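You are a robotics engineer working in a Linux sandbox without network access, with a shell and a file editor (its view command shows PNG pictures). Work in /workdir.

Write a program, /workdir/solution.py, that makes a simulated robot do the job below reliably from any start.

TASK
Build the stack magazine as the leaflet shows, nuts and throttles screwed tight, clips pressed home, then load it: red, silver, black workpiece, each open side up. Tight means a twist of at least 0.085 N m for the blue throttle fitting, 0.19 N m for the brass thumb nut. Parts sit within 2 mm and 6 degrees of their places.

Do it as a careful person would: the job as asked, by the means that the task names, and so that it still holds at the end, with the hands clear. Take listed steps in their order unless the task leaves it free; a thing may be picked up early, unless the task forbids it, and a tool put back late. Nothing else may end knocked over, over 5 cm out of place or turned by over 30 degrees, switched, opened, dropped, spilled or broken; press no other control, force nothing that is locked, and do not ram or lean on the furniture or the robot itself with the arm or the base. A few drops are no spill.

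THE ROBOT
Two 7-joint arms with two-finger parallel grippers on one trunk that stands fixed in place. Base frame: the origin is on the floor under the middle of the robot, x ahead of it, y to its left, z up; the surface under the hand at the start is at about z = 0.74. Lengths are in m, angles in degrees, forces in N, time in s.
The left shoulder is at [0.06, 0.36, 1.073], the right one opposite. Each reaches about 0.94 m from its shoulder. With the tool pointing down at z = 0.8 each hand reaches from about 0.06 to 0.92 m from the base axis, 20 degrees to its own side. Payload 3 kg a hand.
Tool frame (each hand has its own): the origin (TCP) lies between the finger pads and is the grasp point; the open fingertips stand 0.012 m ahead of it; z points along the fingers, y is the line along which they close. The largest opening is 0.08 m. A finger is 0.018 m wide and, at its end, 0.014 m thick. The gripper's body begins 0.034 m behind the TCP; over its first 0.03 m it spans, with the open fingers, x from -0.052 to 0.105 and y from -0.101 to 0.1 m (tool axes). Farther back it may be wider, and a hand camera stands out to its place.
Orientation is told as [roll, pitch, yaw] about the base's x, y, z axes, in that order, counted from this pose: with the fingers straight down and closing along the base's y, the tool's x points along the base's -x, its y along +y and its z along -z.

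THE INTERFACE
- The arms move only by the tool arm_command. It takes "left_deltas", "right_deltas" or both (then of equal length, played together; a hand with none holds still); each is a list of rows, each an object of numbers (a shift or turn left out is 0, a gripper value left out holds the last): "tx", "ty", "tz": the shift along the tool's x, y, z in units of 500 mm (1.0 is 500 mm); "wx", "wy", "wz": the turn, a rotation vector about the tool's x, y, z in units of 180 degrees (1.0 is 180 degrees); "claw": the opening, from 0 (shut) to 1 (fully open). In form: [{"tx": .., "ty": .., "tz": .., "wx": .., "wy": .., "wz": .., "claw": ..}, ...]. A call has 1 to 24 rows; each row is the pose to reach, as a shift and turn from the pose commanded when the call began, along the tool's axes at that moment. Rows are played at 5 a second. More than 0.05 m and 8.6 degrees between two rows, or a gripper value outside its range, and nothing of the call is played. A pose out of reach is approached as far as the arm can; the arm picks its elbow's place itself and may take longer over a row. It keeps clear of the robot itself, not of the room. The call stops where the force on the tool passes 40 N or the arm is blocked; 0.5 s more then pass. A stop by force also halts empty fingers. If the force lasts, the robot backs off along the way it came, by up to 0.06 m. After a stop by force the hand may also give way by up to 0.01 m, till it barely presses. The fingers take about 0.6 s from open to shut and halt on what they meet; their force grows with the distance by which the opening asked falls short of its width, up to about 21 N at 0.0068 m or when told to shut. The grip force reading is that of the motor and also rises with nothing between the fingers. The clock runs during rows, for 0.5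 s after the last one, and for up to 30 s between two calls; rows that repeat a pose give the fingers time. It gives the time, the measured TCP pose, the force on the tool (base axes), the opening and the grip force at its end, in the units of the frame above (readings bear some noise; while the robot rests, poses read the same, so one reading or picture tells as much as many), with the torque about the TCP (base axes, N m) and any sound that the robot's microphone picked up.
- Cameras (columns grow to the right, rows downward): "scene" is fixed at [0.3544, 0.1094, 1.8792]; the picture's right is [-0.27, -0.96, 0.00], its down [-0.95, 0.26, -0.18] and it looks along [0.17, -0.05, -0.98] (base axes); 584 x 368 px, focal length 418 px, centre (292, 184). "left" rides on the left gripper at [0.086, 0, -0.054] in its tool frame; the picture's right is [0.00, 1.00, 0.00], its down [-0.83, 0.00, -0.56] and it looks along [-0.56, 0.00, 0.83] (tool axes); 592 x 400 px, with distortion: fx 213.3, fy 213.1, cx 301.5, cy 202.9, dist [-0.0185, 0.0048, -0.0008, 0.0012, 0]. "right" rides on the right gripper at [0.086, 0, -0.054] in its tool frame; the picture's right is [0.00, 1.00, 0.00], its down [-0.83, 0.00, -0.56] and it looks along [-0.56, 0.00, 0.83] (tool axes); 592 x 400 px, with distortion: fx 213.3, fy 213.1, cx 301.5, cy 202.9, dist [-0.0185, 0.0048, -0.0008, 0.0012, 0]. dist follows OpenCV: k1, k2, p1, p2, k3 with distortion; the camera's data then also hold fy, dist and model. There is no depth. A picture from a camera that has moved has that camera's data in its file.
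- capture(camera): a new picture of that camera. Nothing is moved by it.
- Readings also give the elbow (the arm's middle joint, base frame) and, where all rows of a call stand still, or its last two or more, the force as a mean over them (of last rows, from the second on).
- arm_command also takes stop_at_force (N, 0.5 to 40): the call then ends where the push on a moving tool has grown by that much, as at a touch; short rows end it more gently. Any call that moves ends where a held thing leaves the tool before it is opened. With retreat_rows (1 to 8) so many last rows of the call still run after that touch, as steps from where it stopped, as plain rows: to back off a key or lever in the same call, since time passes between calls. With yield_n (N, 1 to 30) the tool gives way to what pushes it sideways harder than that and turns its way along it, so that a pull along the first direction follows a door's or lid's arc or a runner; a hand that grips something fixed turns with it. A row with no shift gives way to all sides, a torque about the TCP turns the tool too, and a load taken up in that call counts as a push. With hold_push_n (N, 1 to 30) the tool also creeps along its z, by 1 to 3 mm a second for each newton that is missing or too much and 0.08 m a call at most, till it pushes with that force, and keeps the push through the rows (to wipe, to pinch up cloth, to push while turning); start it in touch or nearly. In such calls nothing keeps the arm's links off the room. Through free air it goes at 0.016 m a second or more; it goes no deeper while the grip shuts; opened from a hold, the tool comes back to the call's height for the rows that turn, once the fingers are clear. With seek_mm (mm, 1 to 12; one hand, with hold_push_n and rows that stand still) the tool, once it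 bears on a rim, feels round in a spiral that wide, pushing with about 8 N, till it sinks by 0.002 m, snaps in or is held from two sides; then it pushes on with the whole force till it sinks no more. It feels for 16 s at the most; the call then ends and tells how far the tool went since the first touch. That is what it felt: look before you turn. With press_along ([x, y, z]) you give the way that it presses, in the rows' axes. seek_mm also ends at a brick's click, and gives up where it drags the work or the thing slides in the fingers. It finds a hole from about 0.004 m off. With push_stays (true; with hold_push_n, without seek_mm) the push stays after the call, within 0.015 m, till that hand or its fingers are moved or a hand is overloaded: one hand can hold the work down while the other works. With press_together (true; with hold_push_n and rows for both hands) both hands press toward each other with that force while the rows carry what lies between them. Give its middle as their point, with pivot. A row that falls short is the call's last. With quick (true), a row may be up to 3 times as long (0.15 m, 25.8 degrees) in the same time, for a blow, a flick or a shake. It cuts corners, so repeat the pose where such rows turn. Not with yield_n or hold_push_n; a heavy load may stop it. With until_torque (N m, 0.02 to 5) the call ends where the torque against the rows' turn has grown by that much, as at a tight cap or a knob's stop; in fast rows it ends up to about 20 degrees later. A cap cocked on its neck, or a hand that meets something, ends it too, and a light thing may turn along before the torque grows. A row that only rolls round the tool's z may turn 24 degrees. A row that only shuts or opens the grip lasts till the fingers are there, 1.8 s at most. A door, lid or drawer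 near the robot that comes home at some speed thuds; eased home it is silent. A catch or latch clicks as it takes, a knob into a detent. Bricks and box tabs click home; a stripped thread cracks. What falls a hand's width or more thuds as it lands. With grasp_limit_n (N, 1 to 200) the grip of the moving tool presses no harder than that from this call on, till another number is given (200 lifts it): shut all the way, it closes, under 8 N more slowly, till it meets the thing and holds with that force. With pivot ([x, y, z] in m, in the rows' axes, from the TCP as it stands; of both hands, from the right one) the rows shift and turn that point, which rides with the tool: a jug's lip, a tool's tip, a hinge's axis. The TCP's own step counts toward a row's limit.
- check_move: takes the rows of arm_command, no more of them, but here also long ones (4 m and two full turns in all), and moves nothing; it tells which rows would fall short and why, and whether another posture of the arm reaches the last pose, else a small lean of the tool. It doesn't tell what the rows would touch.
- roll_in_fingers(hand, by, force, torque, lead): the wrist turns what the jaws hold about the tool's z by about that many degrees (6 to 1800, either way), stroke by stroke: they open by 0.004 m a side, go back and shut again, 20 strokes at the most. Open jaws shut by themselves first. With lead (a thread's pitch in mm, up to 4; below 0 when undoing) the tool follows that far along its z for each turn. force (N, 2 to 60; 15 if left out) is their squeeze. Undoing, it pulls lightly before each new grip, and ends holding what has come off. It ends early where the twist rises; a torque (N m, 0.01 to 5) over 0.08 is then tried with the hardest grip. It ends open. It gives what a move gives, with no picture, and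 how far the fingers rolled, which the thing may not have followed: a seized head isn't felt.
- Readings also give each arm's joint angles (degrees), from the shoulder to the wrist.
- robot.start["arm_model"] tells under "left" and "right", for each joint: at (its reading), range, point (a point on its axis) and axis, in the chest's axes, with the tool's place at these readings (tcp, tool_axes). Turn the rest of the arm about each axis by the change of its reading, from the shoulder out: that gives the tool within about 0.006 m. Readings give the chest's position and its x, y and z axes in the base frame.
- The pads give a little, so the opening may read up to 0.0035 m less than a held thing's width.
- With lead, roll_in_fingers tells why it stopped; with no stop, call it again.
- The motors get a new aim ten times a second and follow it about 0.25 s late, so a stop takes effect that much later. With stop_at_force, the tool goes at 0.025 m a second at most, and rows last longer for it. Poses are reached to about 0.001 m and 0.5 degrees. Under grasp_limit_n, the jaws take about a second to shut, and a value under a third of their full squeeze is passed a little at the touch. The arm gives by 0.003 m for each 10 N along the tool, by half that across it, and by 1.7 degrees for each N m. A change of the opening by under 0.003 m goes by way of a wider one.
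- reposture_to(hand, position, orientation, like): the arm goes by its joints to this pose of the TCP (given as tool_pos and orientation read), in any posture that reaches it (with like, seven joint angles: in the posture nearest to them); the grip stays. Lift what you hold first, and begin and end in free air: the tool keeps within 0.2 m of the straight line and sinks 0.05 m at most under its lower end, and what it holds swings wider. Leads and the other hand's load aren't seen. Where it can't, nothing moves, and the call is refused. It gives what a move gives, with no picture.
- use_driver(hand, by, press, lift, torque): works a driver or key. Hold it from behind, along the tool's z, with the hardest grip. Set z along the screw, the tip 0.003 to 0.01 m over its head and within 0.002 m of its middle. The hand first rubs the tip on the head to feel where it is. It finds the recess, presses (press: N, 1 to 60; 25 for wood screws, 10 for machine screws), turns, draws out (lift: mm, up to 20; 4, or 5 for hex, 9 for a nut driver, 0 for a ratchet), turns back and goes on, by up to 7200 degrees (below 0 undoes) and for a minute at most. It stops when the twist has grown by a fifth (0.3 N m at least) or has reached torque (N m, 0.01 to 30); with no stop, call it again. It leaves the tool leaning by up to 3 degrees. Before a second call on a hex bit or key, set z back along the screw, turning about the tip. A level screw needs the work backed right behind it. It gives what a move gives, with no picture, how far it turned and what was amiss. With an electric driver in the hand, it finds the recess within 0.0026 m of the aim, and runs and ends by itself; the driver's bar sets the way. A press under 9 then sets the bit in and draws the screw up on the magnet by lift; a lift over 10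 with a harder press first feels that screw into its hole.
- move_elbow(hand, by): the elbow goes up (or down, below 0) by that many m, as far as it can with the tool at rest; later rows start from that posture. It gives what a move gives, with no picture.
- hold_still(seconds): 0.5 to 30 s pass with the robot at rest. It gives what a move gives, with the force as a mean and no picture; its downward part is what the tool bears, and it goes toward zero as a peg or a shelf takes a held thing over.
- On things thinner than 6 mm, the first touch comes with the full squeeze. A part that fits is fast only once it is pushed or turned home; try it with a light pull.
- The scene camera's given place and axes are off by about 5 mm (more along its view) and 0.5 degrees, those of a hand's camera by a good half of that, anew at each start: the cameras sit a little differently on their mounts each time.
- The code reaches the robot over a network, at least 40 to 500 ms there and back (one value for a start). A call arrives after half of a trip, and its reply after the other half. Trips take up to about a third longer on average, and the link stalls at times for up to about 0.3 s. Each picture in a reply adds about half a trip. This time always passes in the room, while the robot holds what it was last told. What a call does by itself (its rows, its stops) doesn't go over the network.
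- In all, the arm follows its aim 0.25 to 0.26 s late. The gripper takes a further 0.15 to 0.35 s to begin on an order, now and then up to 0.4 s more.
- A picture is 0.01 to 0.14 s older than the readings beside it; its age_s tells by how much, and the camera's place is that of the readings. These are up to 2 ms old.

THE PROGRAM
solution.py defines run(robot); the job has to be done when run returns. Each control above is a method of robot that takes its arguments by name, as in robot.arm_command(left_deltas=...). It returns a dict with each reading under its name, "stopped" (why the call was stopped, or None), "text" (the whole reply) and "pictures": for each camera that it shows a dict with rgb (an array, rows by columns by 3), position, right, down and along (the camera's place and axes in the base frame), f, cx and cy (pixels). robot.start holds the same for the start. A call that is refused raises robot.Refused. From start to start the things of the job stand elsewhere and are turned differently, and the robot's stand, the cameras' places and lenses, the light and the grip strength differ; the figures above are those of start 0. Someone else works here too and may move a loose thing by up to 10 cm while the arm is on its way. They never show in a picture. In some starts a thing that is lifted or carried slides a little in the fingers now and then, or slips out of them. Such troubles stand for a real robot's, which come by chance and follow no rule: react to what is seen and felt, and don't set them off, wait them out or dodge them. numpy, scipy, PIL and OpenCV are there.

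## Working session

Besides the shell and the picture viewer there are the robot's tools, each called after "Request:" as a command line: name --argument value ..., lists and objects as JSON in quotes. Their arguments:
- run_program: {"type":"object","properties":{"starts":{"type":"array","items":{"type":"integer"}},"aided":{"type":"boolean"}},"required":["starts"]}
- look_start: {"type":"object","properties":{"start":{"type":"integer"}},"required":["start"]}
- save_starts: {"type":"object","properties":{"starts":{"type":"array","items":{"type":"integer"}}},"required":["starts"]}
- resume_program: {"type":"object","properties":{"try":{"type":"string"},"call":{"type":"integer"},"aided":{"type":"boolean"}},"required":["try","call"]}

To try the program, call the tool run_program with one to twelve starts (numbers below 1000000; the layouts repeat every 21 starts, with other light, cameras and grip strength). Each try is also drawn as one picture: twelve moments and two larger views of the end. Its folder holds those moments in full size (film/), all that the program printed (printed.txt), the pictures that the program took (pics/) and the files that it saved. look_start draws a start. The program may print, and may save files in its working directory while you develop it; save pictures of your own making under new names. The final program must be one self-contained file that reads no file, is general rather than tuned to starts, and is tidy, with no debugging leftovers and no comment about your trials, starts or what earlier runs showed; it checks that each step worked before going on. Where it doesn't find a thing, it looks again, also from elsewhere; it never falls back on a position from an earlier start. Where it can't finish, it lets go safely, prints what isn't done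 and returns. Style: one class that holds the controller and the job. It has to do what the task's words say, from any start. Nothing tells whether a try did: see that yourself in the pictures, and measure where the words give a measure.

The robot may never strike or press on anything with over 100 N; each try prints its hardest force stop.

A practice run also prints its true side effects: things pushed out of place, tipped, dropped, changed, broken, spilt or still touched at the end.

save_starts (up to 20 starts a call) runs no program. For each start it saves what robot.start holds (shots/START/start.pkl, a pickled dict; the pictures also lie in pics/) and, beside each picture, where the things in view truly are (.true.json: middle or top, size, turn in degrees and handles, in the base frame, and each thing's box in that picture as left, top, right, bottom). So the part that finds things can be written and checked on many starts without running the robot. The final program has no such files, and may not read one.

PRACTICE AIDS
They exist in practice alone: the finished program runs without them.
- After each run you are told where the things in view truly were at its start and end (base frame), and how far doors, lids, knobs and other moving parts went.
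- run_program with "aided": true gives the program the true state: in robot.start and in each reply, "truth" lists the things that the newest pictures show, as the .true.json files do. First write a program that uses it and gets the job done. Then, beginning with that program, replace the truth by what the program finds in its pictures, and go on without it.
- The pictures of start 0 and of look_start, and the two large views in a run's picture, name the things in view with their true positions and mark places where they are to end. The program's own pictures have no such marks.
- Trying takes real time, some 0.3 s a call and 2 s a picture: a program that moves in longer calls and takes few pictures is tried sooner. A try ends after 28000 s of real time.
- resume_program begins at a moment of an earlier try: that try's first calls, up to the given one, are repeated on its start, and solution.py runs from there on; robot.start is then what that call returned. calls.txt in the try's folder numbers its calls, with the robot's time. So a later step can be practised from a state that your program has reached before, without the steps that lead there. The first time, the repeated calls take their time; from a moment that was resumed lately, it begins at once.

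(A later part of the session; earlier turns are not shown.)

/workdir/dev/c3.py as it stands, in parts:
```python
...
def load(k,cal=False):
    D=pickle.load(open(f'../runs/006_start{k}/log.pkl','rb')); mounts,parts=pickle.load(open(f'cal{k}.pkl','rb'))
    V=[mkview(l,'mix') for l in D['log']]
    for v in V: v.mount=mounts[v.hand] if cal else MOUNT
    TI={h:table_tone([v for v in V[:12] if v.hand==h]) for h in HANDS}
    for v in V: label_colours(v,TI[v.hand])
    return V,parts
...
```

```bash
cd /workdir; cat dev/src/c_plan.py
```

```text
# ---------------------------------------------------------------- room to move

CELL = 0.002
CORNER = np.array([0.0, -1.0])
SPOTS = grid(np.arange(700) * CELL + CORNER[0], np.arange(1000) * CELL + CORNER[1])
MARGINS = (0.002, 0.006, 0.014)
CARD_SLOPE, CARD_HEIGHT = np.tan(np.radians(60)), 0.26


def disc(radius):
    return cv2.getStructuringElement(cv2.MORPH_ELLIPSE, (2 * int(round(radius)) + 1,) * 2)


def cells(points):
    index = np.rint((points[..., :2] - CORNER) / CELL).astype(int)
    return np.clip(index[..., 1], 0, SPOTS.shape[0] - 1), np.clip(index[..., 0], 0, SPOTS.shape[1] - 1)


def with_parts(heights, parts):
    """A copy of a map of heights over the table with these parts added."""
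    heights = heights.copy()
    for part in parts:
        low, high = (cells(corner) for corner in bounds(part.shape, part.frame))
        patch = slice(low[0], high[0] + 1), slice(low[1], high[1] + 1)
        heights[patch] = np.maximum(heights[patch], top_view(part.shape, part.frame, SPOTS[patch])[1] - TABLE)
    return heights


def map_furniture(views, parts, plate):
    """Heights of all that is on the table but is no part, and where the table is bare or holds only parts."""
    spots, green = SPOTS[::2, ::2], COLOURS.index("table")
    bare = cv2.morphologyEx(np.uint8(colour_map(views, at_height(spots, TABLE))[..., green] > 0.2), cv2.MORPH_OPEN, disc(1))
    _, index, stats, _ = cv2.connectedComponentsWithStats(bare)
    main = np.uint8(index == 1 + stats[1:, cv2.CC_STAT_AREA].argmax())
    top = cv2.fillConvexPoly(np.zeros_like(main), cv2.convexHull(cv2.findNonZero(main)), 1)
    near_parts = cv2.dilate(np.uint8(with_parts(np.zeros(SPOTS.shape[:2]), parts)[::2, ::2] > 0), disc(7))
    taken = (cv2.erode(top, disc(3)) > 0) & (bare == 0) & (near_parts == 0)
    heights, rising = np.zeros(taken.shape, np.float32), taken.copy()
    for level in np.arange(0.012, CARD_HEIGHT, 0.012):
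        heights[rising] = level
        if rising.any():
            column = at_height(spots[rising], TABLE + level)
            column = np.resize(column, (len(column) // 1000 + 1, 1000, 3))
            rising[rising] = colour_map(views, column)[..., green].ravel()[:np.sum(rising)] < 0.1
    _, index, stats, middles = cv2.connectedComponentsWithStats(np.uint8(taken))
    large = [i for i in range(1, len(stats)) if stats[i, cv2.CC_STAT_AREA] * (2 * CELL) ** 2 > 0.03]
    if large:
        card = index == min(large, key=lambda i: abs(middles[i, 1] * 2 * CELL + CORNER[1] - plate.frame[1, 3]))
        foot = np.array([spots[row, card[row].argmax()] for row in np.flatnonzero(card.any(1))])
        foot = foot[foot[:, 0] <= np.percentile(foot[:, 0], 60)]
        slant, start = np.polyfit(foot[:, 1], foot[:, 0], 1)
        behind = spots[..., 0] - slant * spots[..., 1] - start + 2 * CELL
        card = cv2.fillConvexPoly(np.zeros_like(main), cv2.convexHull(cv2.findNonZero(np.uint8(card))), 1) > 0
        heights[card] = np.clip(behind * CARD_SLOPE, 0.004, CARD_HEIGHT)[card]
    free = cv2.erode(top, disc(3)) & np.uint8(heights == 0)
    return [cv2.resize(m, SPOTS.shape[1::-1], interpolation=cv2.INTER_NEAREST) for m in (heights, free)]


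def padded(heights):
    """The heights in the base frame, grown all round by each of the margins."""
    heights = np.float32(heights)
    return [TABLE + np.maximum(cv2.dilate(np.where(heights > 0, heights + np.float32(m), 0), disc(m / CELL)), 0.001)
            for m in MARGINS]


def skin(shape, step):
    """Points on the faces of the boxes round a shape's solids."""
    points = []
    for s in shape:
        ticks = [np.linspace(a, b, int((b - a) / step) + 2) for a, b in zip(s.low, s.high)]
        block = np.stack(np.meshgrid(*ticks), -1).reshape(-1, 3)
        points.append(block[np.any((block == s.low) | (block == s.high), 1)])
    return np.concatenate(points)


BODY = np.r_[skin([box(-52, 105, -101, 101, -34, -34)], 0.008)[::2],
             skin([box(-52, 105, -101, 101, -64, -34), box(-56, 110, -104, 104, -110, -64), box(-65, 65, -65, 65, -260, -110)], 0.03)]


def hand_points(gap):
    fingers = [box(-half, half, side * (gap * 500 + inner), side * (gap * 500 + outer), z0, z1) for side in (-1, 1)
               for inner, outer, half, z0, z1 in ((0, 14, 9, -12, 12), (2, 21, 10, -34, -12))]
    return np.r_[skin(fingers, 0.007), BODY]


def headroom(points, heights):
    """How high the lowest of these points is over a map of heights."""
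    return (points[..., 2] - heights[cells(points)]).min(-1)


def side_of(hand):
    return 1 if hand == "left" else -1


def shoulder(hand):
    return np.array([0.06, 0.36 * side_of(hand), 1.073])


def stretch(hand, tool):
    """The distance from the shoulder to the wrist; the arm is straight at 0.719 m."""
    offset = tool[:3, 3] - 0.207 * tool[:3, 2] - shoulder(hand)
    along = offset @ tool[:3, 2]
    return np.hypot(along, norm(offset - along * tool[:3, 2]) - 0.088)


def lean_of(tool):
    """The rotation vector that takes straight down to where the fingers point."""
    axis = np.cross(-UP, tool[:3, 2])
    return axis / (norm(axis) + 1e-12) * np.arctan2(norm(axis), -tool[2, 2])


def middle_yaw(hand, point):
    """The yaw at which the last joint is in the middle of its range when the tool is at this point."""
    offset = point - shoulder(hand)
    return np.degrees(np.arctan2(offset[1], offset[0])) - 45 * side_of(hand)


def wrist_turn(hand, tool):
    """How far the last joint is from the middle of its range, which is 164 degrees either way."""
    return wrap(heading(inv(twist(np.r_[0, 0, 0, lean_of(tool)])) @ tool @ DOWN) - middle_yaw(hand, tool[:3, 3]))


def tool_at(point, lean, yaw):
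    return twist(np.r_[point, lean]) @ turn("z", yaw) @ DOWN


def raised(frame, height):
    return shift(z=height) @ frame


def pose_cost(hand, tool, points, maps):
    """What speaks against this pose of the hand: inf if it is out of reach or would touch something."""
    reach, wrist = stretch(hand, tool), abs(wrist_turn(hand, tool))
    if not 0.3 < reach < 0.708 or wrist > 148 or tool[1, 3] * side_of(hand) < -0.25:
        return np.inf
    placed = apply(tool, points)
    tight = [headroom(placed, heights) < 0 for heights in maps]
    if tight[0]:
        return np.inf
    return (3 * tight[1] + tight[2] + (max(reach - 0.66, 0) / 0.03) ** 2 + (max(wrist - 90, 0) / 50) ** 2
            + (np.degrees(norm(lean_of(tool))) / 15) ** 1.5 + wrist / 400)


def route(hand, start, goal, points, heights):
    """Poses from start to goal, as low as lets these points (tool frame) pass over the heights."""
    yaws = [middle_yaw(hand, end[:3, 3]) + wrist_turn(hand, end) for end in (start, goal)]
    ends = [np.r_[end[:3, 3], lean_of(end), yaw] for end, yaw in zip((start, goal), yaws)]
    best = None
    for limit in (2.0, *(max(ends[0][0], ends[1][0]) - np.array([0.06, 0.12, 0.2]))):
        corners = np.array([ends[0], ends[0], ends[1], ends[1]])
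        corners[1:3, 0] = np.minimum(corners[1:3, 0], limit)
        trail = np.concatenate([np.linspace(a, b, 2 + int(max(norm((b - a)[:2]) / 0.015, abs(b - a)[6] / 6)))
                                for a, b in zip(corners, corners[1:])])
        cruise = max(s[2] - headroom(apply(tool_at(s[:3], s[3:6], s[6]), points), heights) for s in trail) + 0.004
        corners[:, 2] = np.maximum(corners[:, 2], cruise)
        corners = np.array([ends[0], *corners, ends[1]])
        length = norm(np.diff(corners[:, :3], axis=0) * [1, 1, 3], axis=1).sum()
        if best is None or length < best[0] - 0.005:
            best = length, corners
    corners = best[1]
    pace = np.array([0.04, 0.04, 0.035, 0.1, 0.1, 0.1, 7.0])
    clock = np.r_[0, np.cumsum(norm(np.diff(corners, axis=0) / pace, axis=1) + 1e-6)]
    ticks = np.unique(np.r_[clock[1:].round(1), np.arange(1.5, clock[-1] - 1.5), 0.5, clock[-1] - np.array([1.2, 0.5, 0.15])])
    states = np.stack([np.interp(ticks[ticks > 0], clock, column) for column in corners.T], 1)
    return [tool_at(s[:3], s[3:6], s[6]) for s in states] + [goal]


# ---------------------------------------------------------------- the parts and the leaflet

def kind(period, count, grips, entry=0.0):
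    """Symmetry in degrees (0: round), how many there are, the grips, and how deep (mm) the part goes into its place.

    A grip is (x, height of the fingertips, yaw of the jaws, width) in the part's frame.
    """
    return Record(period=period, count=count, grips=grips, entry=entry * MM)


def both_ways(x, tip, yaw, width):
    return [(x, tip, yaw, width), (x, tip, yaw + 180, width)]


KINDS = {
    "plate": kind(360, 1, []),
    "holder": kind(360, 1, []),
    "bridge": kind(180, 1, [(0, 9.5, yaw, 58) for yaw in range(0, 180, 15)], 20.3),
    "rail": kind(180, 2, [(0, 11, 0, 16)], 47.3),
    "cylinder": kind(360, 1, both_ways(3, 3, 0, 18), 10),
    "pusher": kind(360, 1, both_ways(-17, 7, 0, 41), 27),
    "tube": kind(0, 1, [(0, 45, 0, 49.6)], 13),
    "red workpiece": kind(0, 1, [(0, 14, 0, 39.6)], 12),
    "stop": kind(180, 1, [(0, 8, 90, 18), (0, 8, 0, 55.5)], 7.5),
    "silver workpiece": kind(0, 1, [(0, 14, 0, 39.6)], 12),
    "black workpiece": kind(0, 1, [(0, 14, 0, 39.6)], 12),
    "nut": kind(0, 2, [(0, 11, 0, 24.2)], 12.6),
    "throttle": kind(0, 2, [(0, 16, 0, 15.5)], 6),
    "sensor": kind(360, 1, both_ways(0, 8, 0, 25.2), 6.5),
    "pin": kind(0, 1, [(0, 19, 0, 13.6)], 17.5),
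    "reed": kind(180, 2, [(0, 9, 0, 23.2)], 13),
}
PITCHES = (0, 10, -10, 20, -20, 30, 40, 50)
ROLLS = (0, 8, -8, 15, -15, 22, -22)


def spins(name):
    return [turn("z", yaw) for yaw in range(0, 360, KINDS[name].period or 15)]


def grip_pose(grip, pitch, roll=0):
    """The tool's pose in the part's frame; however it leans, the lowest corner of the fingers stays at one height."""
    x, tip, yaw, _ = grip
    lean = np.radians(pitch)
    height = tip + 12 * np.cos(lean) + 9 * abs(np.sin(lean))
    return shift(x * MM, 0, height * MM) @ turn("z", yaw) @ turn("x", roll) @ turn("y", pitch) @ DOWN


def step(name, base, x, y, z):
    """A step of the leaflet: which part goes where (mm) on which part."""
    return Record(name=name, base=base, seat=shift(x * MM, y * MM, z * MM))


LEAFLET = [
    step("rail", "plate", 80, -29.5, 14), step("rail", "plate", 80, 29.5, 14),
    step("stop", "plate", 165, 0, 14), step("pusher", "plate", 10, 0, 14),
    step("cylinder", "plate", -110, 0, 20.4),
    step("throttle", "cylinder", -44, 0, 16), step("throttle", "cylinder", 44, 0, 16), step("pin", "cylinder", 82, 0, -3.1),
    step("sensor", "stop", 0, 0, 24), step("reed", "cylinder", -20, 0, 7), step("reed", "cylinder", 20, 0, 7),
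    step("bridge", "plate", 80, 0, 41),
    step("nut", "plate", 42, -29.5, 49), step("nut", "plate", 118, 29.5, 49),
    step("tube", "bridge", 0, 0, 7.7),
    step("red workpiece", "tube", 0, 0, 58), step("silver workpiece", "tube", 0, 0, 58),
    step("black workpiece", "tube", 0, 0, 58),
]
WORK_AREA = (0.24, 1.02, -0.6, 0.64)
STANDING = (8, 8, 0, 0, 0, 12)
```

```bash
cd /workdir; cat dev/src/d_job.py
```

```text
class Assembler:
    """Drives both arms through the leaflet's steps and keeps track of where every part is."""

    def __init__(self, robot):
        self.robot = robot
        self.readings = dict(robot.start)
        self.mounts = {hand: MOUNT.copy() for hand in HANDS}
        self.tones = {}
        self.parts = []
        self.furniture = self.free = None

    # ------------------------------------------------------------ arms

    def call(self, control, **arguments):
        reply = getattr(self.robot, control)(**arguments)
        self.readings.update(reply)
        return reply

    def tool(self, hand):
        angles = self.readings[f"{hand}_orientation"]
        return pose(self.readings[f"{hand}_tool_pos"], Rotation.from_euler("xyz", angles, degrees=True).as_matrix()) @ DOWN

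    def gap(self, hand):
        return self.readings[f"{hand}_finger_gap"]

    def play(self, paths, gap=None, **options):
        """Sends each hand along its poses, counted from where it is measured to be; False if the call was stopped."""
        origins = {hand: self.tool(hand) for hand in paths}
        for first in range(0, len(next(iter(paths.values()))), 24):
            rows = {}
            for hand, path in paths.items():
                steps = [untwist(inv(origins[hand]) @ goal) / np.repeat([0.5, np.pi], 3) for goal in path[first:first + 24]]
                rows[f"{hand}_deltas"] = [dict(zip(("tx", "ty", "tz", "wx", "wy", "wz"), map(float, s))) for s in steps]
                if gap is not None:
                    rows[f"{hand}_deltas"][0]["claw"] = float(np.clip(gap / 0.08, 0, 1))
                origins[hand] = path[first:first + 24][-1]
            if self.call("arm_command", **rows, **options)["stopped"]:
                return False
        return True

    def line(self, hand, goal, stride):
        start = self.tool(hand)
        way = untwist(inv(start) @ goal)
        count = int(max(norm(way[:3]) / stride, np.degrees(norm(way[3:])) / 6)) + 1
        return [start @ twist(way * k / count) for k in range(1, count + 1)]

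    def move(self, hand, goal, stride=0.015, **options):
        return self.play({hand: self.line(hand, goal, stride)}, **options)

    def set_gap(self, hand, gap, **options):
        self.play({hand: [self.tool(hand)]}, gap, **options)

    def heights(self, without=()):
        return with_parts(self.furniture, [p for p in self.parts if not any(p is other for other in without)])

    def travel(self, hand, goal, load=None, gap=None):
        """Takes the hand, and the part that it holds, to a pose over and round whatever is in the way."""
        start = self.tool(hand)
        points = hand_points(max(self.gap(hand), gap or 0))
        if load:
            points = np.r_[points, apply(load.held, skin(load.shape, 0.008))]
        return self.play({hand: route(hand, start, goal, points, padded(self.heights([load]))[-1])}, gap)

    def park(self, hand):
        rest = tool_at((0.42, 0.5 * side_of(hand), 1.0), (0, 0, 0), 0)
        if norm((self.tool(hand) - rest)[:3, 3]) > 0.03:
            self.travel(hand, rest)

    # ------------------------------------------------------------ eyes

    def look(self, hand):
        picture = self.robot.capture(camera=hand)["pictures"][hand]
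        axes = np.array([picture["right"], picture["down"], picture["along"]]).T
        told = pose(picture["position"], Rotation.from_matrix(axes).as_matrix()) @ inv(MOUNT)
        apart = untwist(inv(told) @ self.tool(hand))
        image = cv2.GaussianBlur(np.float32(picture["rgb"]), (0, 0), 0.6)
        view = Record(hand=hand, tool=told @ twist(apart / 2 * (norm(apart[:3]) < 0.0015)), mount=self.mounts[hand],
                      gap=self.gap(hand), image=image, level=float(np.median(image)), fx=picture["f"],
                      fy=picture.get("fy", picture["f"]), cx=picture["cx"], cy=picture["cy"],
                      dist=picture.get("dist", np.zeros(5)))
        if hand in self.tones:
            label_colours(view, self.tones[hand])
        return view

    def named(self, name):
        return next(part for part in self.parts if part.name == name)

    def scan(self):
        """Pictures of the whole table, from both hands at once."""
        views = []
        for x, y in ((0.38, 0.42), (0.38, 0.17), (0.58, 0.17), (0.76, 0.17), (0.76, 0.41), (0.58, 0.42)):
            paths = {hand: self.line(hand, tool_at((x, y * side_of(hand), 1.045), (0, 0, 0), 0), 0.04) for hand in HANDS}
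            rows = max(map(len, paths.values())) + 1
            self.play({hand: path + path[-1:] * (rows - len(path)) for hand, path in paths.items()}, 0.08)
            views += [self.look(hand) for hand in HANDS]
        return views

    def search(self, name, views, area, count=1):
        """The likeliest parts of this kind in the area, each with the merit of its match."""
        shape, found = SHAPES[name], []
        cell = 0.004 if name in ("plate", "holder") else 0.002
        for score, frame in match_shape(shape, np.eye(4), views, area, KINDS[name].period, count + 2, cell):
            part = Record(name=name, shape=shape, frame=frame, step=None)
            near = sorted(views, key=lambda view: norm((inv(camera(view)) @ frame)[:3, 3] * [1.5, 1.5, 1]))[:4]
            part.merit = score + fit(part, near, STANDING, (5, 4, 3, 2.5)) + (agreement(part, near) or 0)
            found.append(part)
        return sorted(found, key=lambda part: -part.merit)[:count]

    def survey(self):
        """Finds all parts and obstacles, and how each camera sits on its hand."""
        views = self.scan()
        for hand in HANDS:
            self.tones[hand] = table_tone([view for view in views if view.hand == hand])
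        for view in views:
            label_colours(view, self.tones[view.hand])
        self.parts = self.search("plate", views, WORK_AREA)
        plate = self.parts[0]
        self.furniture, self.free = map_furniture(views, self.parts, plate)
        close = []
        for hand in HANDS:
            for yaw, aside in ((75, 0.11), (0, 0.1), (-75, 0.15)):
                goal = tool_at((*plate.frame[:2, 3] + [-0.01, aside * side_of(hand)], 0.88), (0, 0, 0), yaw * side_of(hand))
                while stretch(hand, goal) > 0.69:
                    goal = shift(-0.01) @ goal
                self.travel(hand, goal)
                close.append(self.look(hand))
            self.park(hand)
        calibrate(self.mounts, self.parts, views + close, (10, 10, 8, 6, 4, 3, 2.5))
        for name in list(KINDS)[1:-1]:
            self.parts += self.search(name, views + close, WORK_AREA, KINDS[name].count)
        holder = self.named("holder")
        self.parts += [Record(name="reed", shape=SHAPES["reed"], frame=holder.frame @ shift(x, 0, 0.021), step=None)
                       for x in (-0.023, 0.023)]
        calibrate(self.mounts, [p for p in self.parts if p.name in ("plate", "rail", "bridge", "stop")], views + close,
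                  (3, 2.5, 2.5))
        self.furniture, self.free = map_furniture(views + close, self.parts, plate)

    # ------------------------------------------------------------ planning

    def seat(self, step):
        """Where the step's part is to end, in the base frame."""
        return self.named(step.base).frame @ step.seat

    def holds(self, part, frame, maps, rolls=(0,), only=None):
        """The ways to hold the part when it is at this frame, by (hand, grip, pitch), each at its best turn."""
        found = {}
        for hand, grip, pitch in only or product(HANDS, KINDS[part.name].grips, PITCHES):
            points = hand_points(min(grip[3] * MM + 0.01, 0.08))
            for roll, spin in product(rolls, spins(part.name)):
                tool = frame @ spin @ grip_pose(grip, pitch, roll)
                cost = pose_cost(hand, tool, points, maps) + abs(roll) / 3
                if cost < getattr(found.get((hand, grip, pitch)), "cost", np.inf):
                    found[hand, grip, pitch] = Record(cost=cost, hand=hand, grip=grip, pitch=pitch, roll=roll, spin=spin)
        return found

    def plan(self, part, target):
        """How to take the part up: for the target in one go, or else for a free spot where it can be gripped anew."""
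        heights = self.heights([part])
        maps = padded(heights)
        picks = self.holds(part, part.frame, maps, ROLLS if part.name in ("rail", "pusher", "stop") else (0,))
        places = self.holds(part, target, maps)
        plans = [Record(cost=picks[key].cost + 2 * places[key].cost, hold=picks[key], spot=None)
                 for key in picks.keys() & places.keys()]
        extra = 30 if part.name in ("pin", "throttle") else 8
        firsts, seconds = (sorted(ways, key=lambda key: ways[key].cost)[:3] for ways in (picks, places))
        least = picks[firsts[0]].cost + 2 * places[seconds[0]].cost + extra if picks and places else np.inf
        if least < min((plan.cost for plan in plans), default=np.inf):
            for spot, crowding in self.free_spots(part, heights, target):
                puts, takes = (self.holds(part, spot, maps, only=keys) for keys in (firsts, seconds))
                if puts and takes:
                    first = min(puts, key=lambda key: picks[key].cost + puts[key].cost)
                    second = min(takes[key].cost + 2 * places[key].cost for key in takes)
                    plans.append(Record(cost=picks[first].cost + puts[first].cost + second + extra + crowding,
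                                        hold=picks[first], spot=spot))
        return min(plans, key=lambda plan: plan.cost, default=None)

    def free_spots(self, part, heights, target):
        """Frames on the bare table where the part could stand, each with a cost for being crowded or out of the way."""
        room = cv2.distanceTransform(np.uint8((heights == 0) & (self.free > 0)), cv2.DIST_L2, 3) * CELL
        footprint, found = skin(part.shape, 0.01), []
        yaws = range(0, KINDS[part.name].period or 1, 30)
        for x, y, yaw in product(np.arange(0.34, 0.82, 0.02), np.arange(-0.3, 0.3, 0.02), yaws):
            if room[cells(np.array([x, y]))] > 0.02:
                spot = shift(x, y, TABLE) @ turn("z", yaw)
                space = room[cells(apply(spot, footprint))].min()
                way = norm((spot - part.frame)[:2, 3]) + norm((spot - target)[:2, 3])
                far = max(max(norm(spot[:2, 3] - shoulder(hand)[:2]) for hand in HANDS) - 0.74, 0)
                if space > 0.012:
                    found.append((spot, 0.04 / min(space, 0.03) + 3 * way + 20 * far))
        found.sort(key=lambda item: item[1])
        return found[:30] + found[30::max(len(found) // 50, 1)]

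    # ------------------------------------------------------------ handling

    def others(self, part):
        return [p for p in self.parts if p is not part and norm((p.frame - part.frame)[:2, 3]) < 0.3]

    def refit(self, part, view, slack=STANDING):
        """Checks in a close view that the part is about where it was, and takes its place from there."""
        trial = Record(name=part.name, shape=part.shape, frame=part.frame)
        support = fit(trial, [view], slack, (7, 5, 3, 2.5, 2.5), self.others(part))
        part.merit = support + (agreement(trial, [view], self.others(part)) or 0)
        if support > 0.3:
            part.frame = trial.frame
        return support > 0.3

    def pick(self, part, hold):
        hand = hold.hand
        self.park(HANDS[hand == "left"])
        grip = hold.spin @ grip_pose(hold.grip, hold.pitch, hold.roll)
        self.travel(hand, raised(part.frame @ grip, 0.06), gap=0.08)
        view = self.look(hand)
        if not self.refit(part, view):
            return False
        if part.name in ("pusher", "sensor"):
            other = Record(name=part.name, shape=part.shape, frame=part.frame @ turn("z", 180))
            if self.refit(other, view) and other.merit > part.merit:
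                part.frame = other.frame
                return False
        goal = part.frame @ grip
        self.move(hand, raised(goal, 0.025), gap=hold.grip[3] * MM + 0.012, stop_at_force=10)
        self.move(hand, raised(goal, 0.007), 0.005, stop_at_force=6)
        self.move(hand, goal, 0.003, stop_at_force=6)
        self.set_gap(hand, 0)
        if abs(self.gap(hand) + 0.001 - hold.grip[3] * MM) > 0.004:
            self.set_gap(hand, hold.grip[3] * MM + 0.012)
            self.move(hand, raised(goal, 0.06))
            return False
        part.held = inv(grip_pose(hold.grip, hold.pitch)) if hold.roll else inv(self.tool(hand)) @ part.frame @ hold.spin
        part.held[1, 3] = 0
        part.width = hold.grip[3] * MM
        self.move(hand, raised(self.tool(hand), 0.03), 0.01)
        return True

    def measure_held(self, hand, part, view):
        part.frame = view.tool @ part.held
        support = fit(part, [view], (2, 0.3, 1, 1, 3, 1), (6, 4, 3, 2.5, 2.5), pivot=view.tool)
        part.held = inv(view.tool) @ part.frame
        return support

    def aim(self, hand, part, target):
        """The tool's pose that puts the held part at the target, turned as suits the arm best."""
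        maps, points = padded(self.heights([part])), hand_points(part.width + 0.006)
        return min(spins(part.name), key=lambda spin: pose_cost(hand, target @ spin @ inv(part.held), points, maps))

    def release(self, hand, part):
        part.frame = self.tool(hand) @ part.held
        self.set_gap(hand, part.width + 0.008)
        self.move(hand, raised(self.tool(hand), 0.03), 0.008)
        self.move(hand, raised(self.tool(hand), 0.03), gap=0.08)

    def put_down(self, hand, part, spot):
        spot = spot @ self.aim(hand, part, spot)
        self.travel(hand, raised(spot @ inv(part.held), 0.03), load=part)
        self.measure_held(hand, part, self.look(hand))
        goal = spot @ inv(part.held)
        self.move(hand, raised(goal, 0.005), 0.008)
        self.move(hand, raised(goal, -0.004), 0.002, stop_at_force=3)
        self.release(hand, part)
        part.frame = shift(*part.frame[:2, 3], TABLE) @ turn("z", heading(part.frame))

    def fetch(self, step):
        for _ in range(6):
            plans = [(self.plan(part, self.seat(step)), part) for part in self.parts if part.name == step.name and not part.step]
            plan, part = min(plans, key=lambda item: item[0].cost if item[0] else np.inf)
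            if not plan:
                raise RuntimeError(f"no way to grip the {step.name}")
            if self.pick(part, plan.hold):
                if plan.spot is None:
                    return plan.hold.hand, part
                self.put_down(plan.hold.hand, part, plan.spot)
            elif part.merit < 1:
                views = []
                for x, y in ((-0.06, 0.1), (-0.06, -0.1)):
                    goal = tool_at(part.frame[:3, 3] + [x, y, 0.18], (0, 0, 0), 0)
                    while stretch(plan.hold.hand, goal) > 0.69:
                        goal = shift(-0.01) @ goal
                    self.travel(plan.hold.hand, goal)
                    views.append(self.look(plan.hold.hand))
                x, y = part.frame[:2, 3]
                found = self.search(part.name, views, (x - 0.2, x + 0.2, y - 0.2, y + 0.2), 2)
                twins = [p for p in self.parts if p.name == part.name and p is not part]
                part.frame = next(f.frame for f in found if all(norm((f.frame - p.frame)[:2, 3]) > 0.015 for p in twins))
        raise RuntimeError(f"could not pick up the {step.name}")

    def line_up(self, hand, part, step):
        """Brings the held part just over its place and returns the tool's pose at which it would sit home."""
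        entry, spin = KINDS[part.name].entry, self.aim(hand, part, self.seat(step))
        self.travel(hand, raised(self.seat(step) @ spin @ inv(part.held), entry + 0.02), load=part)
        view = self.look(hand)
        self.measure_held(hand, part, view)
        base = self.named(step.base)
        self.refit(base, view, STANDING if base.name == "plate" else (2, 2, 0.3, 0, 0, 2))
        goal = self.seat(step) @ spin @ inv(part.held)
        self.move(hand, raised(goal, entry + 0.009), 0.004)
        self.move(hand, raised(goal, entry + 0.003), 0.002)
        return goal


def run(robot):
    Assembler(robot).run()
```

```bash
cd /workdir; cat dev/src/z_dev.py dev/mk.py dev/lg.sh; cat dev/e1.py dev/e2.py dev/e3.py
```

```text
# ======== development harness (not part of the final program)
import pickle, zlib, base64, time as _time, traceback
np.set_printoptions(suppress=True, linewidth=200, precision=2)
DEV = Record(n=0, views=[], tag='', truth={}, verbose=True, log=open('log.txt', 'w'), k=0)
def say(*a):
    print(f'[{DEV.n}]', *a, file=DEV.log, flush=True)
def mm(T): return untwist(T) * [1e3, 1e3, 1e3, 57.296, 57.296, 57.296]
class Proxy:
    def __init__(s, r): s._r = r; s.start = r.start; s.Refused = r.Refused
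    def __getattr__(s, name):
        def f(**k):
            DEV.n += 1
            r = getattr(s._r, name)(**k)
            for t in r.get('truth', []) or []: DEV.truth.setdefault(t['name'], []).append((DEV.n, t['centre'], t.get('yaw'), t.get('tilt')))
            if name not in ('capture',):
                h = k.get('hand') or ('left' if 'left_deltas' in k else 'right')
                opts = {a: b for a, b in k.items() if 'deltas' not in a}
                rows = k.get(h + '_deltas', [])
                if rows and 'claw' in rows[0]: opts['gap'] = round(rows[0]['claw'] * 80, 1)
                known = ('time', 'chest') + tuple(x + y for x in HANDS for y in ('_', ' joints allow'))
                extra = [l for l in r['text'].split('\n') if l.strip() and not l.startswith(known)]
                if h + '_tool_pos' in r:
                    say(f"{r['time']:.0f}s", name[:4], h[0], len(rows), opts or '', 'at', np.array(r[h + '_tool_pos']) * 1e3, np.array(r[h + '_orientation']), 'F', r[h + '_ft_force'], 'M', r[h+'_moment'], 'gap', round(r[h + '_finger_gap'] * 1e3, 1), r[h + '_finger_force'], *extra, '| q', [round(x) for x in r[h + '_joint angles']] if len(rows) > 5 or extra else '')
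                else: say(name, r['text'])
            return r
        return f
_look = Assembler.look
def look(self, hand):
    v = _look(self, hand); v.n = DEV.n
    DEV.views.append(dict(n=DEV.n, hand=hand, tool=v.tool, gap=v.gap, intr=(v.fx, v.fy, v.cx, v.cy, v.dist), parts=[(p.name, p.frame.copy()) for p in self.parts], png=cv2.imencode('.png', np.uint8(np.clip(v.image + .5, 0, 255)))[1]))
    return v
Assembler.look = look
_fit = fit
DEV.fits = []
def fit(part, views, slack, reaches, others=(), pivot=None):
    f0 = part.frame; r = _fit(part, views, slack, reaches, others, pivot)
    if len(views) == 1 or pivot is not None:
        pv = f0 if pivot is None else pivot
        say('   fit', part.name, 'held' if pivot is not None else '', f'sup {r:.2f} agr {agreement(part, views, others) or 0:.2f}', 'moved', mm(inv(pv) @ part.frame @ inv(f0) @ pv), 'at', part.frame[:3, 3] * 1e3, round(heading(part.frame), 1))
        DEV.fits.append((views[0].n, part.name, f0, part.frame.copy()))
    return r
def checkpoint(self, tag):
    say('== checkpoint', tag, 'call', DEV.n)
    state = {k: v for k, v in self.__dict__.items() if k not in ('robot', 'readings')}
    open(f'ck_{DEV.n}.pkz', 'wb').write(zlib.compress(pickle.dumps(state)))
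def devrun(robot, body):
    A = Assembler(Proxy(robot))
    if STATE:
        A.__dict__.update(pickle.loads(zlib.decompress(base64.b85decode(STATE)))); DEV.n = CALL0
    t0 = _time.time()
    try: body(A)
    except Exception: say(traceback.format_exc()); print(traceback.format_exc()[-600:])
    finally:
        pickle.dump(dict(views=DEV.views, fits=DEV.fits, truth=DEV.truth, mounts=A.mounts, tones=A.tones), open('dev.pkl', 'wb'))
        say('end', A.readings['time'], round(_time.time() - t0))
"""mk.py [experiment.py [checkpoint.pkz]] -> ../solution.py ; no args: the clean program"""
import sys,base64,re
s=''.join(open(f'/workdir/dev/src/{f}.py').read() for f in('a_geom','b_see','c_plan','d_job'))
open('/workdir/dev/main.py','w').write(s)
if len(sys.argv)>1:
    s+=open('/workdir/dev/src/z_dev.py').read()
    s+='STATE=%r\nCALL0=%d\n'%((base64.b85encode(open(sys.argv[2],'rb').read()).decode(),int(re.findall(r'ck_(\d+)',sys.argv[2])[0])) if len(sys.argv)>2 else (None,0))
    s+=open(sys.argv[1]).read()+'\ndef run(robot): devrun(robot, body)\n'
open('/workdir/solution.py','w').write(s)
compile(s,'solution.py','exec')
#!/bin/bash
# lg.sh run from to : compact log between call numbers
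awk -v a=$2 -v b=$3 '{n=substr($1,2)+0} n>=a && n<=b' /workdir/runs/$1/log.txt | sed -E 's/arm_ //; s/stop_at_force/saf/; s/stopped in row ([0-9]+) \([a-z]+ hand\): the force on the tool changed.*/STOP@\1/; s/; the commanded pose.*//; s/ +/ /g; s/\[ /[/g; s/[{}\x27]//g; s/, /,/g; s/the [a-z]+ tool went since the first touch:/went/' | cut -c1-${4:-260}
def body(A):
    if not A.parts:
        A.survey(); say('mounts',[mm(inv(MOUNT)@A.mounts[h]) for h in HANDS])
        for p in A.parts: say(p.name,p.frame[:3,3]*1e3,round(heading(p.frame),1))
    for i,st in enumerate(LEAFLET[:5]):
        if any(p.step==i+1 for p in A.parts): continue
        checkpoint(A,f'before {i} {st.name}')
        hand,part=A.fetch(st)
        goal=A.line_up(hand,part,st)
        say('   lined up, off',mm(A.tool(hand)@inv(goal))[3:],(A.tool(hand)-goal)[:3,3]*1e3)
        checkpoint(A,f'lined {i} {st.name}')
        A.move(hand,raised(goal,-0.003),0.004,stop_at_force=6)
        say('   down, off',(A.tool(hand)-goal)[:3,3]*1e3)
        if (A.tool(hand)-goal)[2,3]>0.002:
            A.play({hand:[A.tool(hand)]*3},hold_push_n=10,seek_mm=3)
            say('   seek, off',(A.tool(hand)-goal)[:3,3]*1e3)
            A.move(hand,raised(A.tool(hand),-(A.tool(hand)-goal)[2,3]-0.003),0.004,stop_at_force=8 if st.name!='cylinder' else 25)
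            say('   down, off',(A.tool(hand)-goal)[:3,3]*1e3)
        A.release(hand,part); part.step=i+1
        v=A.look(hand); A.refit(A.named('plate'),v); part.frame=A.seat(st)@min(spins(part.name),key=lambda s:angle(inv(A.seat(st)@s)@part.frame))
        A.refit(part,v,(2,2,2,0,0,2))
        if (A.tool(hand)-goal)[2,3]>0.065: break
    checkpoint(A,'end')
def body(A):
    for i,st in enumerate(LEAFLET):
        if any(p.step==i+1 for p in A.parts): continue
        checkpoint(A,f'before {i} {st.name}')
        hand,part=A.fetch(st)
        goal=A.line_up(hand,part,st)
        off=lambda t: say('   '+t+', off',(A.tool(hand)-goal)[:3,3]*1e3)
        off('lined up'); checkpoint(A,f'lined {i} {st.name}')
        screw=st.name in('nut','throttle'); wp='workp' in st.name
        A.move(hand,raised(goal,0 if wp else -0.006),0.004,stop_at_force=6); off('down')
        if (A.tool(hand)-goal)[2,3]>KINDS[st.name].entry-0.002:
            A.play({hand:[A.tool(hand)]*3},hold_push_n=10 if not wp else 4,seek_mm=2.5); off('seek')
        if st.name=='reed':
            A.move(hand,raised(goal,-0.008),0.004,stop_at_force=15); off('press')
        if screw:
            checkpoint(A,f'screw {i} {st.name}')
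            for _ in range(3):
                r=A.call('roll_in_fingers',hand=hand,by=720,torque=0.11 if st.name=='throttle' else 0.24,lead=1.0); off('roll'); say(r['text'][-420:].replace('\n',' | '), {k:v for k,v in r.items() if not k.startswith(('left','right','text','chest'))})
                if r['stopped']: break
        A.release(hand,part); part.step=i+1
        v=A.look(hand); A.refit(A.named('plate'),v); part.frame=A.seat(st)@min(spins(part.name),key=lambda s:angle(inv(A.seat(st)@s)@part.frame))
        if not wp: A.refit(part,v,(2,2,3,0,0,2))
        else: part.frame=raised(part.frame,-.08)
    checkpoint(A,'end')
def body(A):
    print(A.robot.start['text'])
    T=A.tool('left'); A.move('left',shift(-0.01,-0.03,0)@T); print(A.readings['text']); print(list(A.readings))
```

View /workdir/start0/pics/000_scene.png

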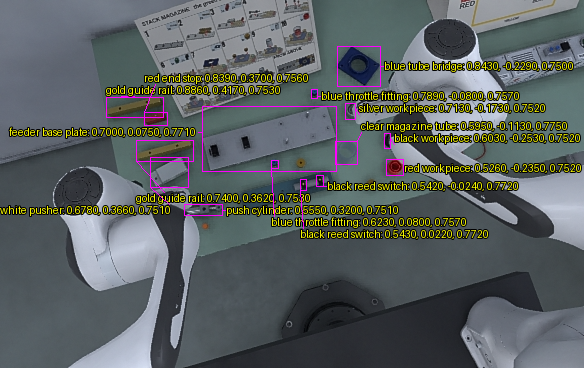

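```bash
cd /workdir; ls v | head -100; ls runs/007_start1 runs/007_start1/film | head -60; cat dev/tk.py | head -60; cat dev/c6.py; cat dev/c5.py; cat dev/c3.py
```

```text
a.png
a1.png
a11.png
a12.png
a7.png
b.png
l0.png
l1.png
left.png
m0.png
m1.png
p0.png
p1.png
p2.png
p3.png
p4.png
right.png
scene.png
runs/007_start1:
calls.txt
ck_115.pkz
ck_120.pkz
ck_133.pkz
ck_138.pkz
ck_149.pkz
ck_154.pkz
ck_32.pkz
ck_43.pkz
ck_48.pkz
ck_83.pkz
ck_88.pkz
dev.pkl
film
film.png
log.txt
pics
printed.txt
solution.py

runs/007_start1/film:
00_0s.png
01_23s.png
02_40s.png
03_91s.png
04_103s.png
05_130s.png
06_145s.png
07_173s.png
08_195s.png
09_234s.png
10_263s.png
11_296s.png
import numpy as np, cv2, json, pickle, glob, os
from scipy.spatial.transform import Rotation as Rot
def cam_load(path):
    d=json.load(open(path.replace('.png','.json')))
    d={k:(np.array(v) if isinstance(v,list) else v) for k,v in d.items()}
    d['rgb']=cv2.imread(path)[:,:,::-1].copy()
    return d
def K(c): return np.array([[c['f'],0,c['cx']],[0,c.get('fy',c['f']),c['cy']],[0,0,1.]])
def RC(c):
    R=np.array([c['right'],c['down'],c['along']],float)
    u,s,v=np.linalg.svd(R); return u@v
def proj(c,P):
    P=np.atleast_2d(P).astype(float)
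    q=(P-c['position'])@RC(c).T
    x=q[:,0]/q[:,2]; y=q[:,1]/q[:,2]
    if 'dist' in c:
        k1,k2,p1,p2,k3=c['dist']; r2=x*x+y*y; g=1+k1*r2+k2*r2*r2+k3*r2**3
        x,y=x*g+2*p1*x*y+p2*(r2+2*x*x), y*g+p1*(r2+2*y*y)+2*p2*x*y
    return np.c_[c['f']*x+c['cx'],c.get('fy',c['f'])*y+c['cy']]
def ray(c,uv):
    uv=np.atleast_2d(uv).astype(float)
    n=cv2.undistortPoints(uv[:,None,:],K(c),np.array(c.get('dist',[0,0,0,0,0]),float))[:,0]
    d=np.c_[n,np.ones(len(n))]@RC(c)
    return d/np.linalg.norm(d,axis=1)[:,None]
def onz(c,uv,z):
    d=ray(c,uv); t=(z-c['position'][2])/d[:,2]
    return c['position']+d*t[:,None]
def tri(obs):
    A=np.zeros((3,3));b=np.zeros(3)
    for c,uv in obs:
        d=ray(c,uv)[0]; M=np.eye(3)-np.outer(d,d); A+=M; b+=M@c['position']
    return np.linalg.solve(A,b)
def warp(c,o,ex,ey,w,h,res):
    """picture of the plane o + i*ex + j*ey"""
    i,j=np.meshgrid(np.arange(int(w/res))*res,np.arange(int(h/res))*res)
    P=np.array(o)+i[...,None]*np.array(ex)+j[...,None]*np.array(ey)
    uv=proj(c,P.reshape(-1,3)).reshape(i.shape+(2,)).astype(np.float32)
    return cv2.remap(c['rgb'],uv[...,0],uv[...,1],cv2.INTER_CUBIC)
def save(n,rgb,s=1):
    if s!=1: rgb=cv2.resize(rgb,None,fx=s,fy=s,interpolation=cv2.INTER_CUBIC)
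    cv2.imwrite('/workdir/v/'+n+'.png',rgb[:,:,::-1])
def bright(im,g=None):
    g=g or 235/np.percentile(im,99.5)
    return np.clip(im*float(g),0,255).astype(np.uint8)
import sys,pickle,time
for f in('a_geom','b_see','c_plan','d_job'): exec(open(f'src/{f}.py').read())
for k in map(int,sys.argv[1:]):
    parts,H,free=pickle.load(open(f'map{k}.pkl','rb'))
    A=Assembler(Record(start={})); A.parts=parts; A.furniture=H; A.free=free
    for p in parts: p.name=p.kind; p.step=None
    out=[]; t0=time.time()
    for st in LEAFLET:
        C=[(A.plan(p,A.seat(st)),p) for p in parts if p.name==st.name and p.step is None]
        pl,p=min(C,key=lambda c:c[0].cost if c[0] else 1e9)
        out.append(st.name[:4]+(f':{pl.hold.hand[0]}{pl.hold.pitch}/{pl.hold.roll}({pl.cost:.0f})' if pl else ':NONE'))
        if pl and pl.spot is not None:
            p.frame=pl.spot; pl=A.plan(p,A.seat(st)); out[-1]+=f'>{pl.hold.hand[0]}{pl.hold.pitch}({pl.cost:.0f})'+('!!' if pl.spot is not None else '')
        p.frame=A.seat(st); p.step=st
        if 'workp' in st.name: p.frame=raised(p.frame,-.08)
    print(k,round(time.time()-t0),' '.join(out),flush=True)
from c3 import *
exec(open('src/c_plan.py').read())
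PL=dict(rail=[(80,-29.5,13.2),(80,29.5,13.2)],stop=[(165,0,13.2)],pusher=[(10,0,13.2)],cylinder=[(-110,0,20.2)],throttle=[(-154,0,36),(-66,0,36)],pin=[(-28,0,17.1)],sensor=[(165,0,37.2)],reed=[(-130,0,27.2),(-90,0,27.2)],bridge=[(80,0,40.2)],nut=[(42,-29.5,47.9),(118,29.5,47.9)],tube=[(80,0,47.9)])
for c in('red','silver','black'): PL[c+' workpiece']=[(80,0,106)]
def survey(V):
    parts=[]
    for kd,K in KINDS.items():
        if kd=='reed':
            parts+=[Record(shape=SHAPES[kd],frame=parts[1].frame@shift(u,0,.021),kind=kd) for u in(-.023,.023)]; continue
        F=match_shape(SHAPES[kd],np.eye(4),V[:12],(.24,1.02,-.6,.62),K.period,K.count+2,.004 if kd in('plate','holder') else .002); C=[]
        for sc,T in F:
            p=Record(shape=SHAPES[kd],frame=T,kind=kd)
            W=sorted(V[:12],key=lambda v:norm((inv(camera(v))@T)[:3,3]*[1.5,1.5,1]))[:4]
            sup=fit(p,W,[8,8,0,0,0,12],[5,4,3,2.5]); ag=agreement(p,W) or 0; C.append((sc+sup+ag,p))
        parts+=[p for _,p in sorted(C,key=lambda c:-c[0])[:K.count]]
    return parts
ims=[]
for k in map(int,sys.argv[1:]):
    V,truth=load(k,True); parts=survey(V); t0=time.time()
    H,free=map_furniture(V,parts,parts[0]); t1=time.time()
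    pickle.dump((parts,H,free),open(f'map{k}.pkl','wb'))
    h=with_parts(H,parts); im=cv2.applyColorMap(np.uint8(np.sqrt(np.clip(h/.26,0,1))*255),cv2.COLORMAP_JET)[...,::-1].copy(); im[(free==0)&(h==0)]=0
    ims.append(im[100:850,100:620].transpose(1,0,2)[::-1,::-1])
    print(k,round(t1-t0,1),flush=True)
mont('a'+sys.argv[1],ims,3)
from c1 import *
exec(open('src/b_see.py').read())
import time,sys
PER=dict(plate=360,holder=360,rail=180,stop=180,pusher=360,cylinder=360,throttle=0,pin=0,sensor=180,bridge=180,nut=0,tube=0)
def load(k,cal=False):
    D=pickle.load(open(f'../runs/006_start{k}/log.pkl','rb')); mounts,parts=pickle.load(open(f'cal{k}.pkl','rb'))
    V=[mkview(l,'mix') for l in D['log']]
    for v in V: v.mount=mounts[v.hand] if cal else MOUNT
    TI={h:table_tone([v for v in V[:12] if v.hand==h]) for h in HANDS}
    for v in V: label_colours(v,TI[v.hand])
    return V,parts
PAL=np.uint8([[90,160,120],[200,200,200],[0,0,0],[150,200,255],[0,110,130],[200,180,60],[255,255,0],[255,130,0],[255,0,0],[0,255,0],[0,0,130],[0,90,255],[255,0,255]])
if __name__=='__main__':
  ims=[]
  for k in map(int,sys.argv[1:]):
    t0=time.time(); V,parts=load(k,True); t1=time.time(); out=[]
    ims.append(PAL[colour_map(V[:12],at_height(grid(np.arange(.22,1.1,.002),np.arange(-.7,.7,.002)),.76)).argmax(2)].transpose(1,0,2)[::-1,::-1])
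    for kd in SHAPES:
        if kd=='reed': continue
        n=2 if kd in('rail','nut','throttle') else 1
        F=match_shape(SHAPES[kd],np.eye(4),V[:12],(.24,1.02,-.6,.62),PER.get(kd,0),n+1,.004 if kd in('plate','holder') else .002)
        tr=[p.T for p in parts if p.kind==kd]; s=kd[:6]
        for sc,T in F:
            e=min([(norm((T-t)[:2,3])*1e3,wrap(heading(T)-heading(t),PER.get(kd,0) or 1e-6)) for t in tr],default=(-1,0))
            s+=f' {sc:.2f}'+(f'({e[0]:.0f},{e[1]:.0f})' if e[0]<40 and tr else '')
        out.append(s)
    print(k,round(t1-t0,1),round(time.time()-t1,1),' | '.join(out),flush=True)
  mont('a',ims,3)
```

```bash
cd /workdir; head -5 runs/007_start1/calls.txt | cut -c1-300; grep -c . runs/007_start1/calls.txt; head -20 runs/009_start1/log.txt | cut -c1-300; cat runs/009_start1/printed.txt | cut -c1-400 | head -60; python3 -c "
import pickle
s=pickle.load(open('shots/1/start.pkl','rb'))
print(s['arm_model'])"
```

```text
1 2.4 s arm_command
2 2.4 s capture
3 2.5 s capture
4 4.8 s arm_command
5 4.8 s capture
154
[155] 300s arm_ l 3  at [604.  -28.3 832.2] [  0.    8.  -90.3] F [0.5, 0.3, -0.7] M [0.01, 0.01, -0.02] gap 79.9 0.1 left hand out of reach, approached as far as the arm can: row 1 (row 1: joint 1 at its end (1 is at the shoulder); short by 0.011 m and 0.0 degrees) | q [164, -94, -90, 89, -96, 98, 
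[155] end 299.7 1
time: 298.9
left_tool_pos: [0.6038, -0.0285, 0.8323]
left_orientation: [0.0, 7.9, -90.2]
left_ft_force: [0.2, 0.6, -1.2]
left_moment: [-0.01, 0.06, -0.01]
left_finger_gap: 0.0799
left_finger_force: 0.0
left_joint angles: [163.7, -93.5, -89.9, 89.2, -95.8, 97.5, -17.5]
left_elbow: [0.3854, 0.3677, 1.0524]
left hand out of reach, approached as far as the arm can: row 6 (row 6: joint 1 at its end (1 is at the shoulder); short by 0.008 m and 0.0 degrees)
right_tool_pos: [0.4202, -0.5006, 1.0017]
right_orientation: [-0.1, 0.4, 0.3]
right_ft_force: [0.3, 0.4, -0.3]
right_moment: [0.03, 0.0, -0.02]
right_finger_gap: 0.08
right_finger_force: 0.0
right_joint angles: [-28.4, -22.8, 7.2, 153.2, 3.4, 49.8, -24.2]
right_elbow: [0.0234, -0.3283, 1.3969]
left joints allow a turn about the tool's z of: [190.0, -130.0]
chest position: [0.0001, 0.0001, 1.073]
chest axes: [[1.0, 0.0, 0.0], [0.0, 1.0, 0.0], [0.0, 0.0, 1.0]]
time: 299.7
left_tool_pos: [0.604, -0.0283, 0.8322]
left_orientation: [0.0, 8.0, -90.3]
left_ft_force: [0.5, 0.3, -0.7]
left_moment: [0.01, 0.01, -0.02]
left_finger_gap: 0.0799
left_finger_force: 0.1
left_joint angles: [163.8, -93.5, -90.0, 89.1, -95.9, 97.6, -17.5]
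left_elbow: [0.3854, 0.3677, 1.0524]
left hand out of reach, approached as far as the arm can: row 1 (row 1: joint 1 at its end (1 is at the shoulder); short by 0.011 m and 0.0 degrees)
right_tool_pos: [0.4201, -0.5006, 1.0017]
right_orientation: [-0.1, 0.4, 0.3]
right_ft_force: [0.5, -0.1, 0.0]
right_moment: [0.01, 0.0, 0.01]
right_finger_gap: 0.08
right_finger_force: 0.0
right_joint angles: [-28.4, -22.8, 7.2, 153.2, 3.4, 49.8, -24.2]
right_elbow: [0.0234, -0.3283, 1.3969]
left joints allow a turn about the tool's z of: [190.0, -130.0]
chest position: [0.0001, 0.0001, 1.073]
chest axes: [[1.0, 0.0, 0.0], [0.0, 1.0, 0.0], [0.0, 0.0, 1.0]]
['stopped', 'text', 'time', 'left_tool_pos', 'left_orientation', 'left_ft_force', 'left_moment', 'left_finger_gap', 'left_finger_force', 'left_joint angles', 'left_elbow', 'left hand out of reach, approached as far as the arm can', 'right_tool_pos', 'right_orientation', 'right_ft_force', 'right_moment', 'right_finger_gap', 'right_finger_force', 'right_joint angles', 'right_elbow', "left joints all
{'left': {'at': [17.29, -8.44, 5.15, 129.19, 0.87, 59.23, 21.9], 'range': [[-164.0, 164.0], [-99.0, 99.0], [-164.0, 164.0], [6.0, 174.0], [-164.0, 164.0], [-33.0, 179.0], [-209.0, 119.0]], 'point': [[0.06, 0.36, 0.0], [0.06, 0.36, 0.0], [0.0157, 0.3738, 0.3126], [0.0911, 0.3426, 0.3246], [0.4358, 0.2024, 0.199], [0.4358, 0.2024, 0.199], [0.5175, 0.1696, 0.092]], 'axis': [[0.0, 0.0, -1.0], [0.2972, 0.9548, 0.0], [0.1402, -0.0436, -0.9892], [0.3807, 0.9246, 0.0132], [-0.797, 0.3209, 0.5118], [0.3735, 0.9276, 0.0001], [0.0001, -0.0002, 1.0]], 'slides': [False, False, False, False, False, False, False], 'tcp': [0.5174, 0.1696, -0.008], 'tool_axes': [[-1.0, 0.0005, 0.0001], [0.0005, 1.0, 0.0002], [-0.0001, 0.0002, -1.0]]}, 'right': {'at': [10.36,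 -10.83, 5.17, 139.89, 1.25, 50.91, 14.66], 'range': [[-164.0, 164.0], [-99.0, 99.0], [-164.0, 164.0], [6.0, 174.0], [-164.0, 164.0], [-33.0, 179.0], [-209.0, 119.0]], 'point': [[0.06, -0.36, 0.0], [0.06, -0.36, 0.0], [0.0016, -0.3707, 0.3104], [0.0796, -0.3488, 0.3258], [0.4178, -0.2586, 0.1476], [0.4178, -0.2586, 0.1476], [0.5029, -0.2363, 0.0406]], 'axis': [[0.0, 0.0, 1.0], [-0.1799, 0.9837, 0.0], [-0.1848, -0.0338, 0.9822], [-0.2662, 0.9638, -0.0169], [0.7508, 0.1963, -0.6307], [-0.253, 0.9675, 0.0], [-0.0002, -0.0001, -1.0]], 'slides': [False, False, False, False, False, False, False], 'tcp': [0.5029, -0.2363, -0.0594], 'tool_axes': [[-1.0, 0.0, 0.0002], [0.0, 1.0, -0.0001], [-0.0002, -0.0001, -1.0]]}}
```

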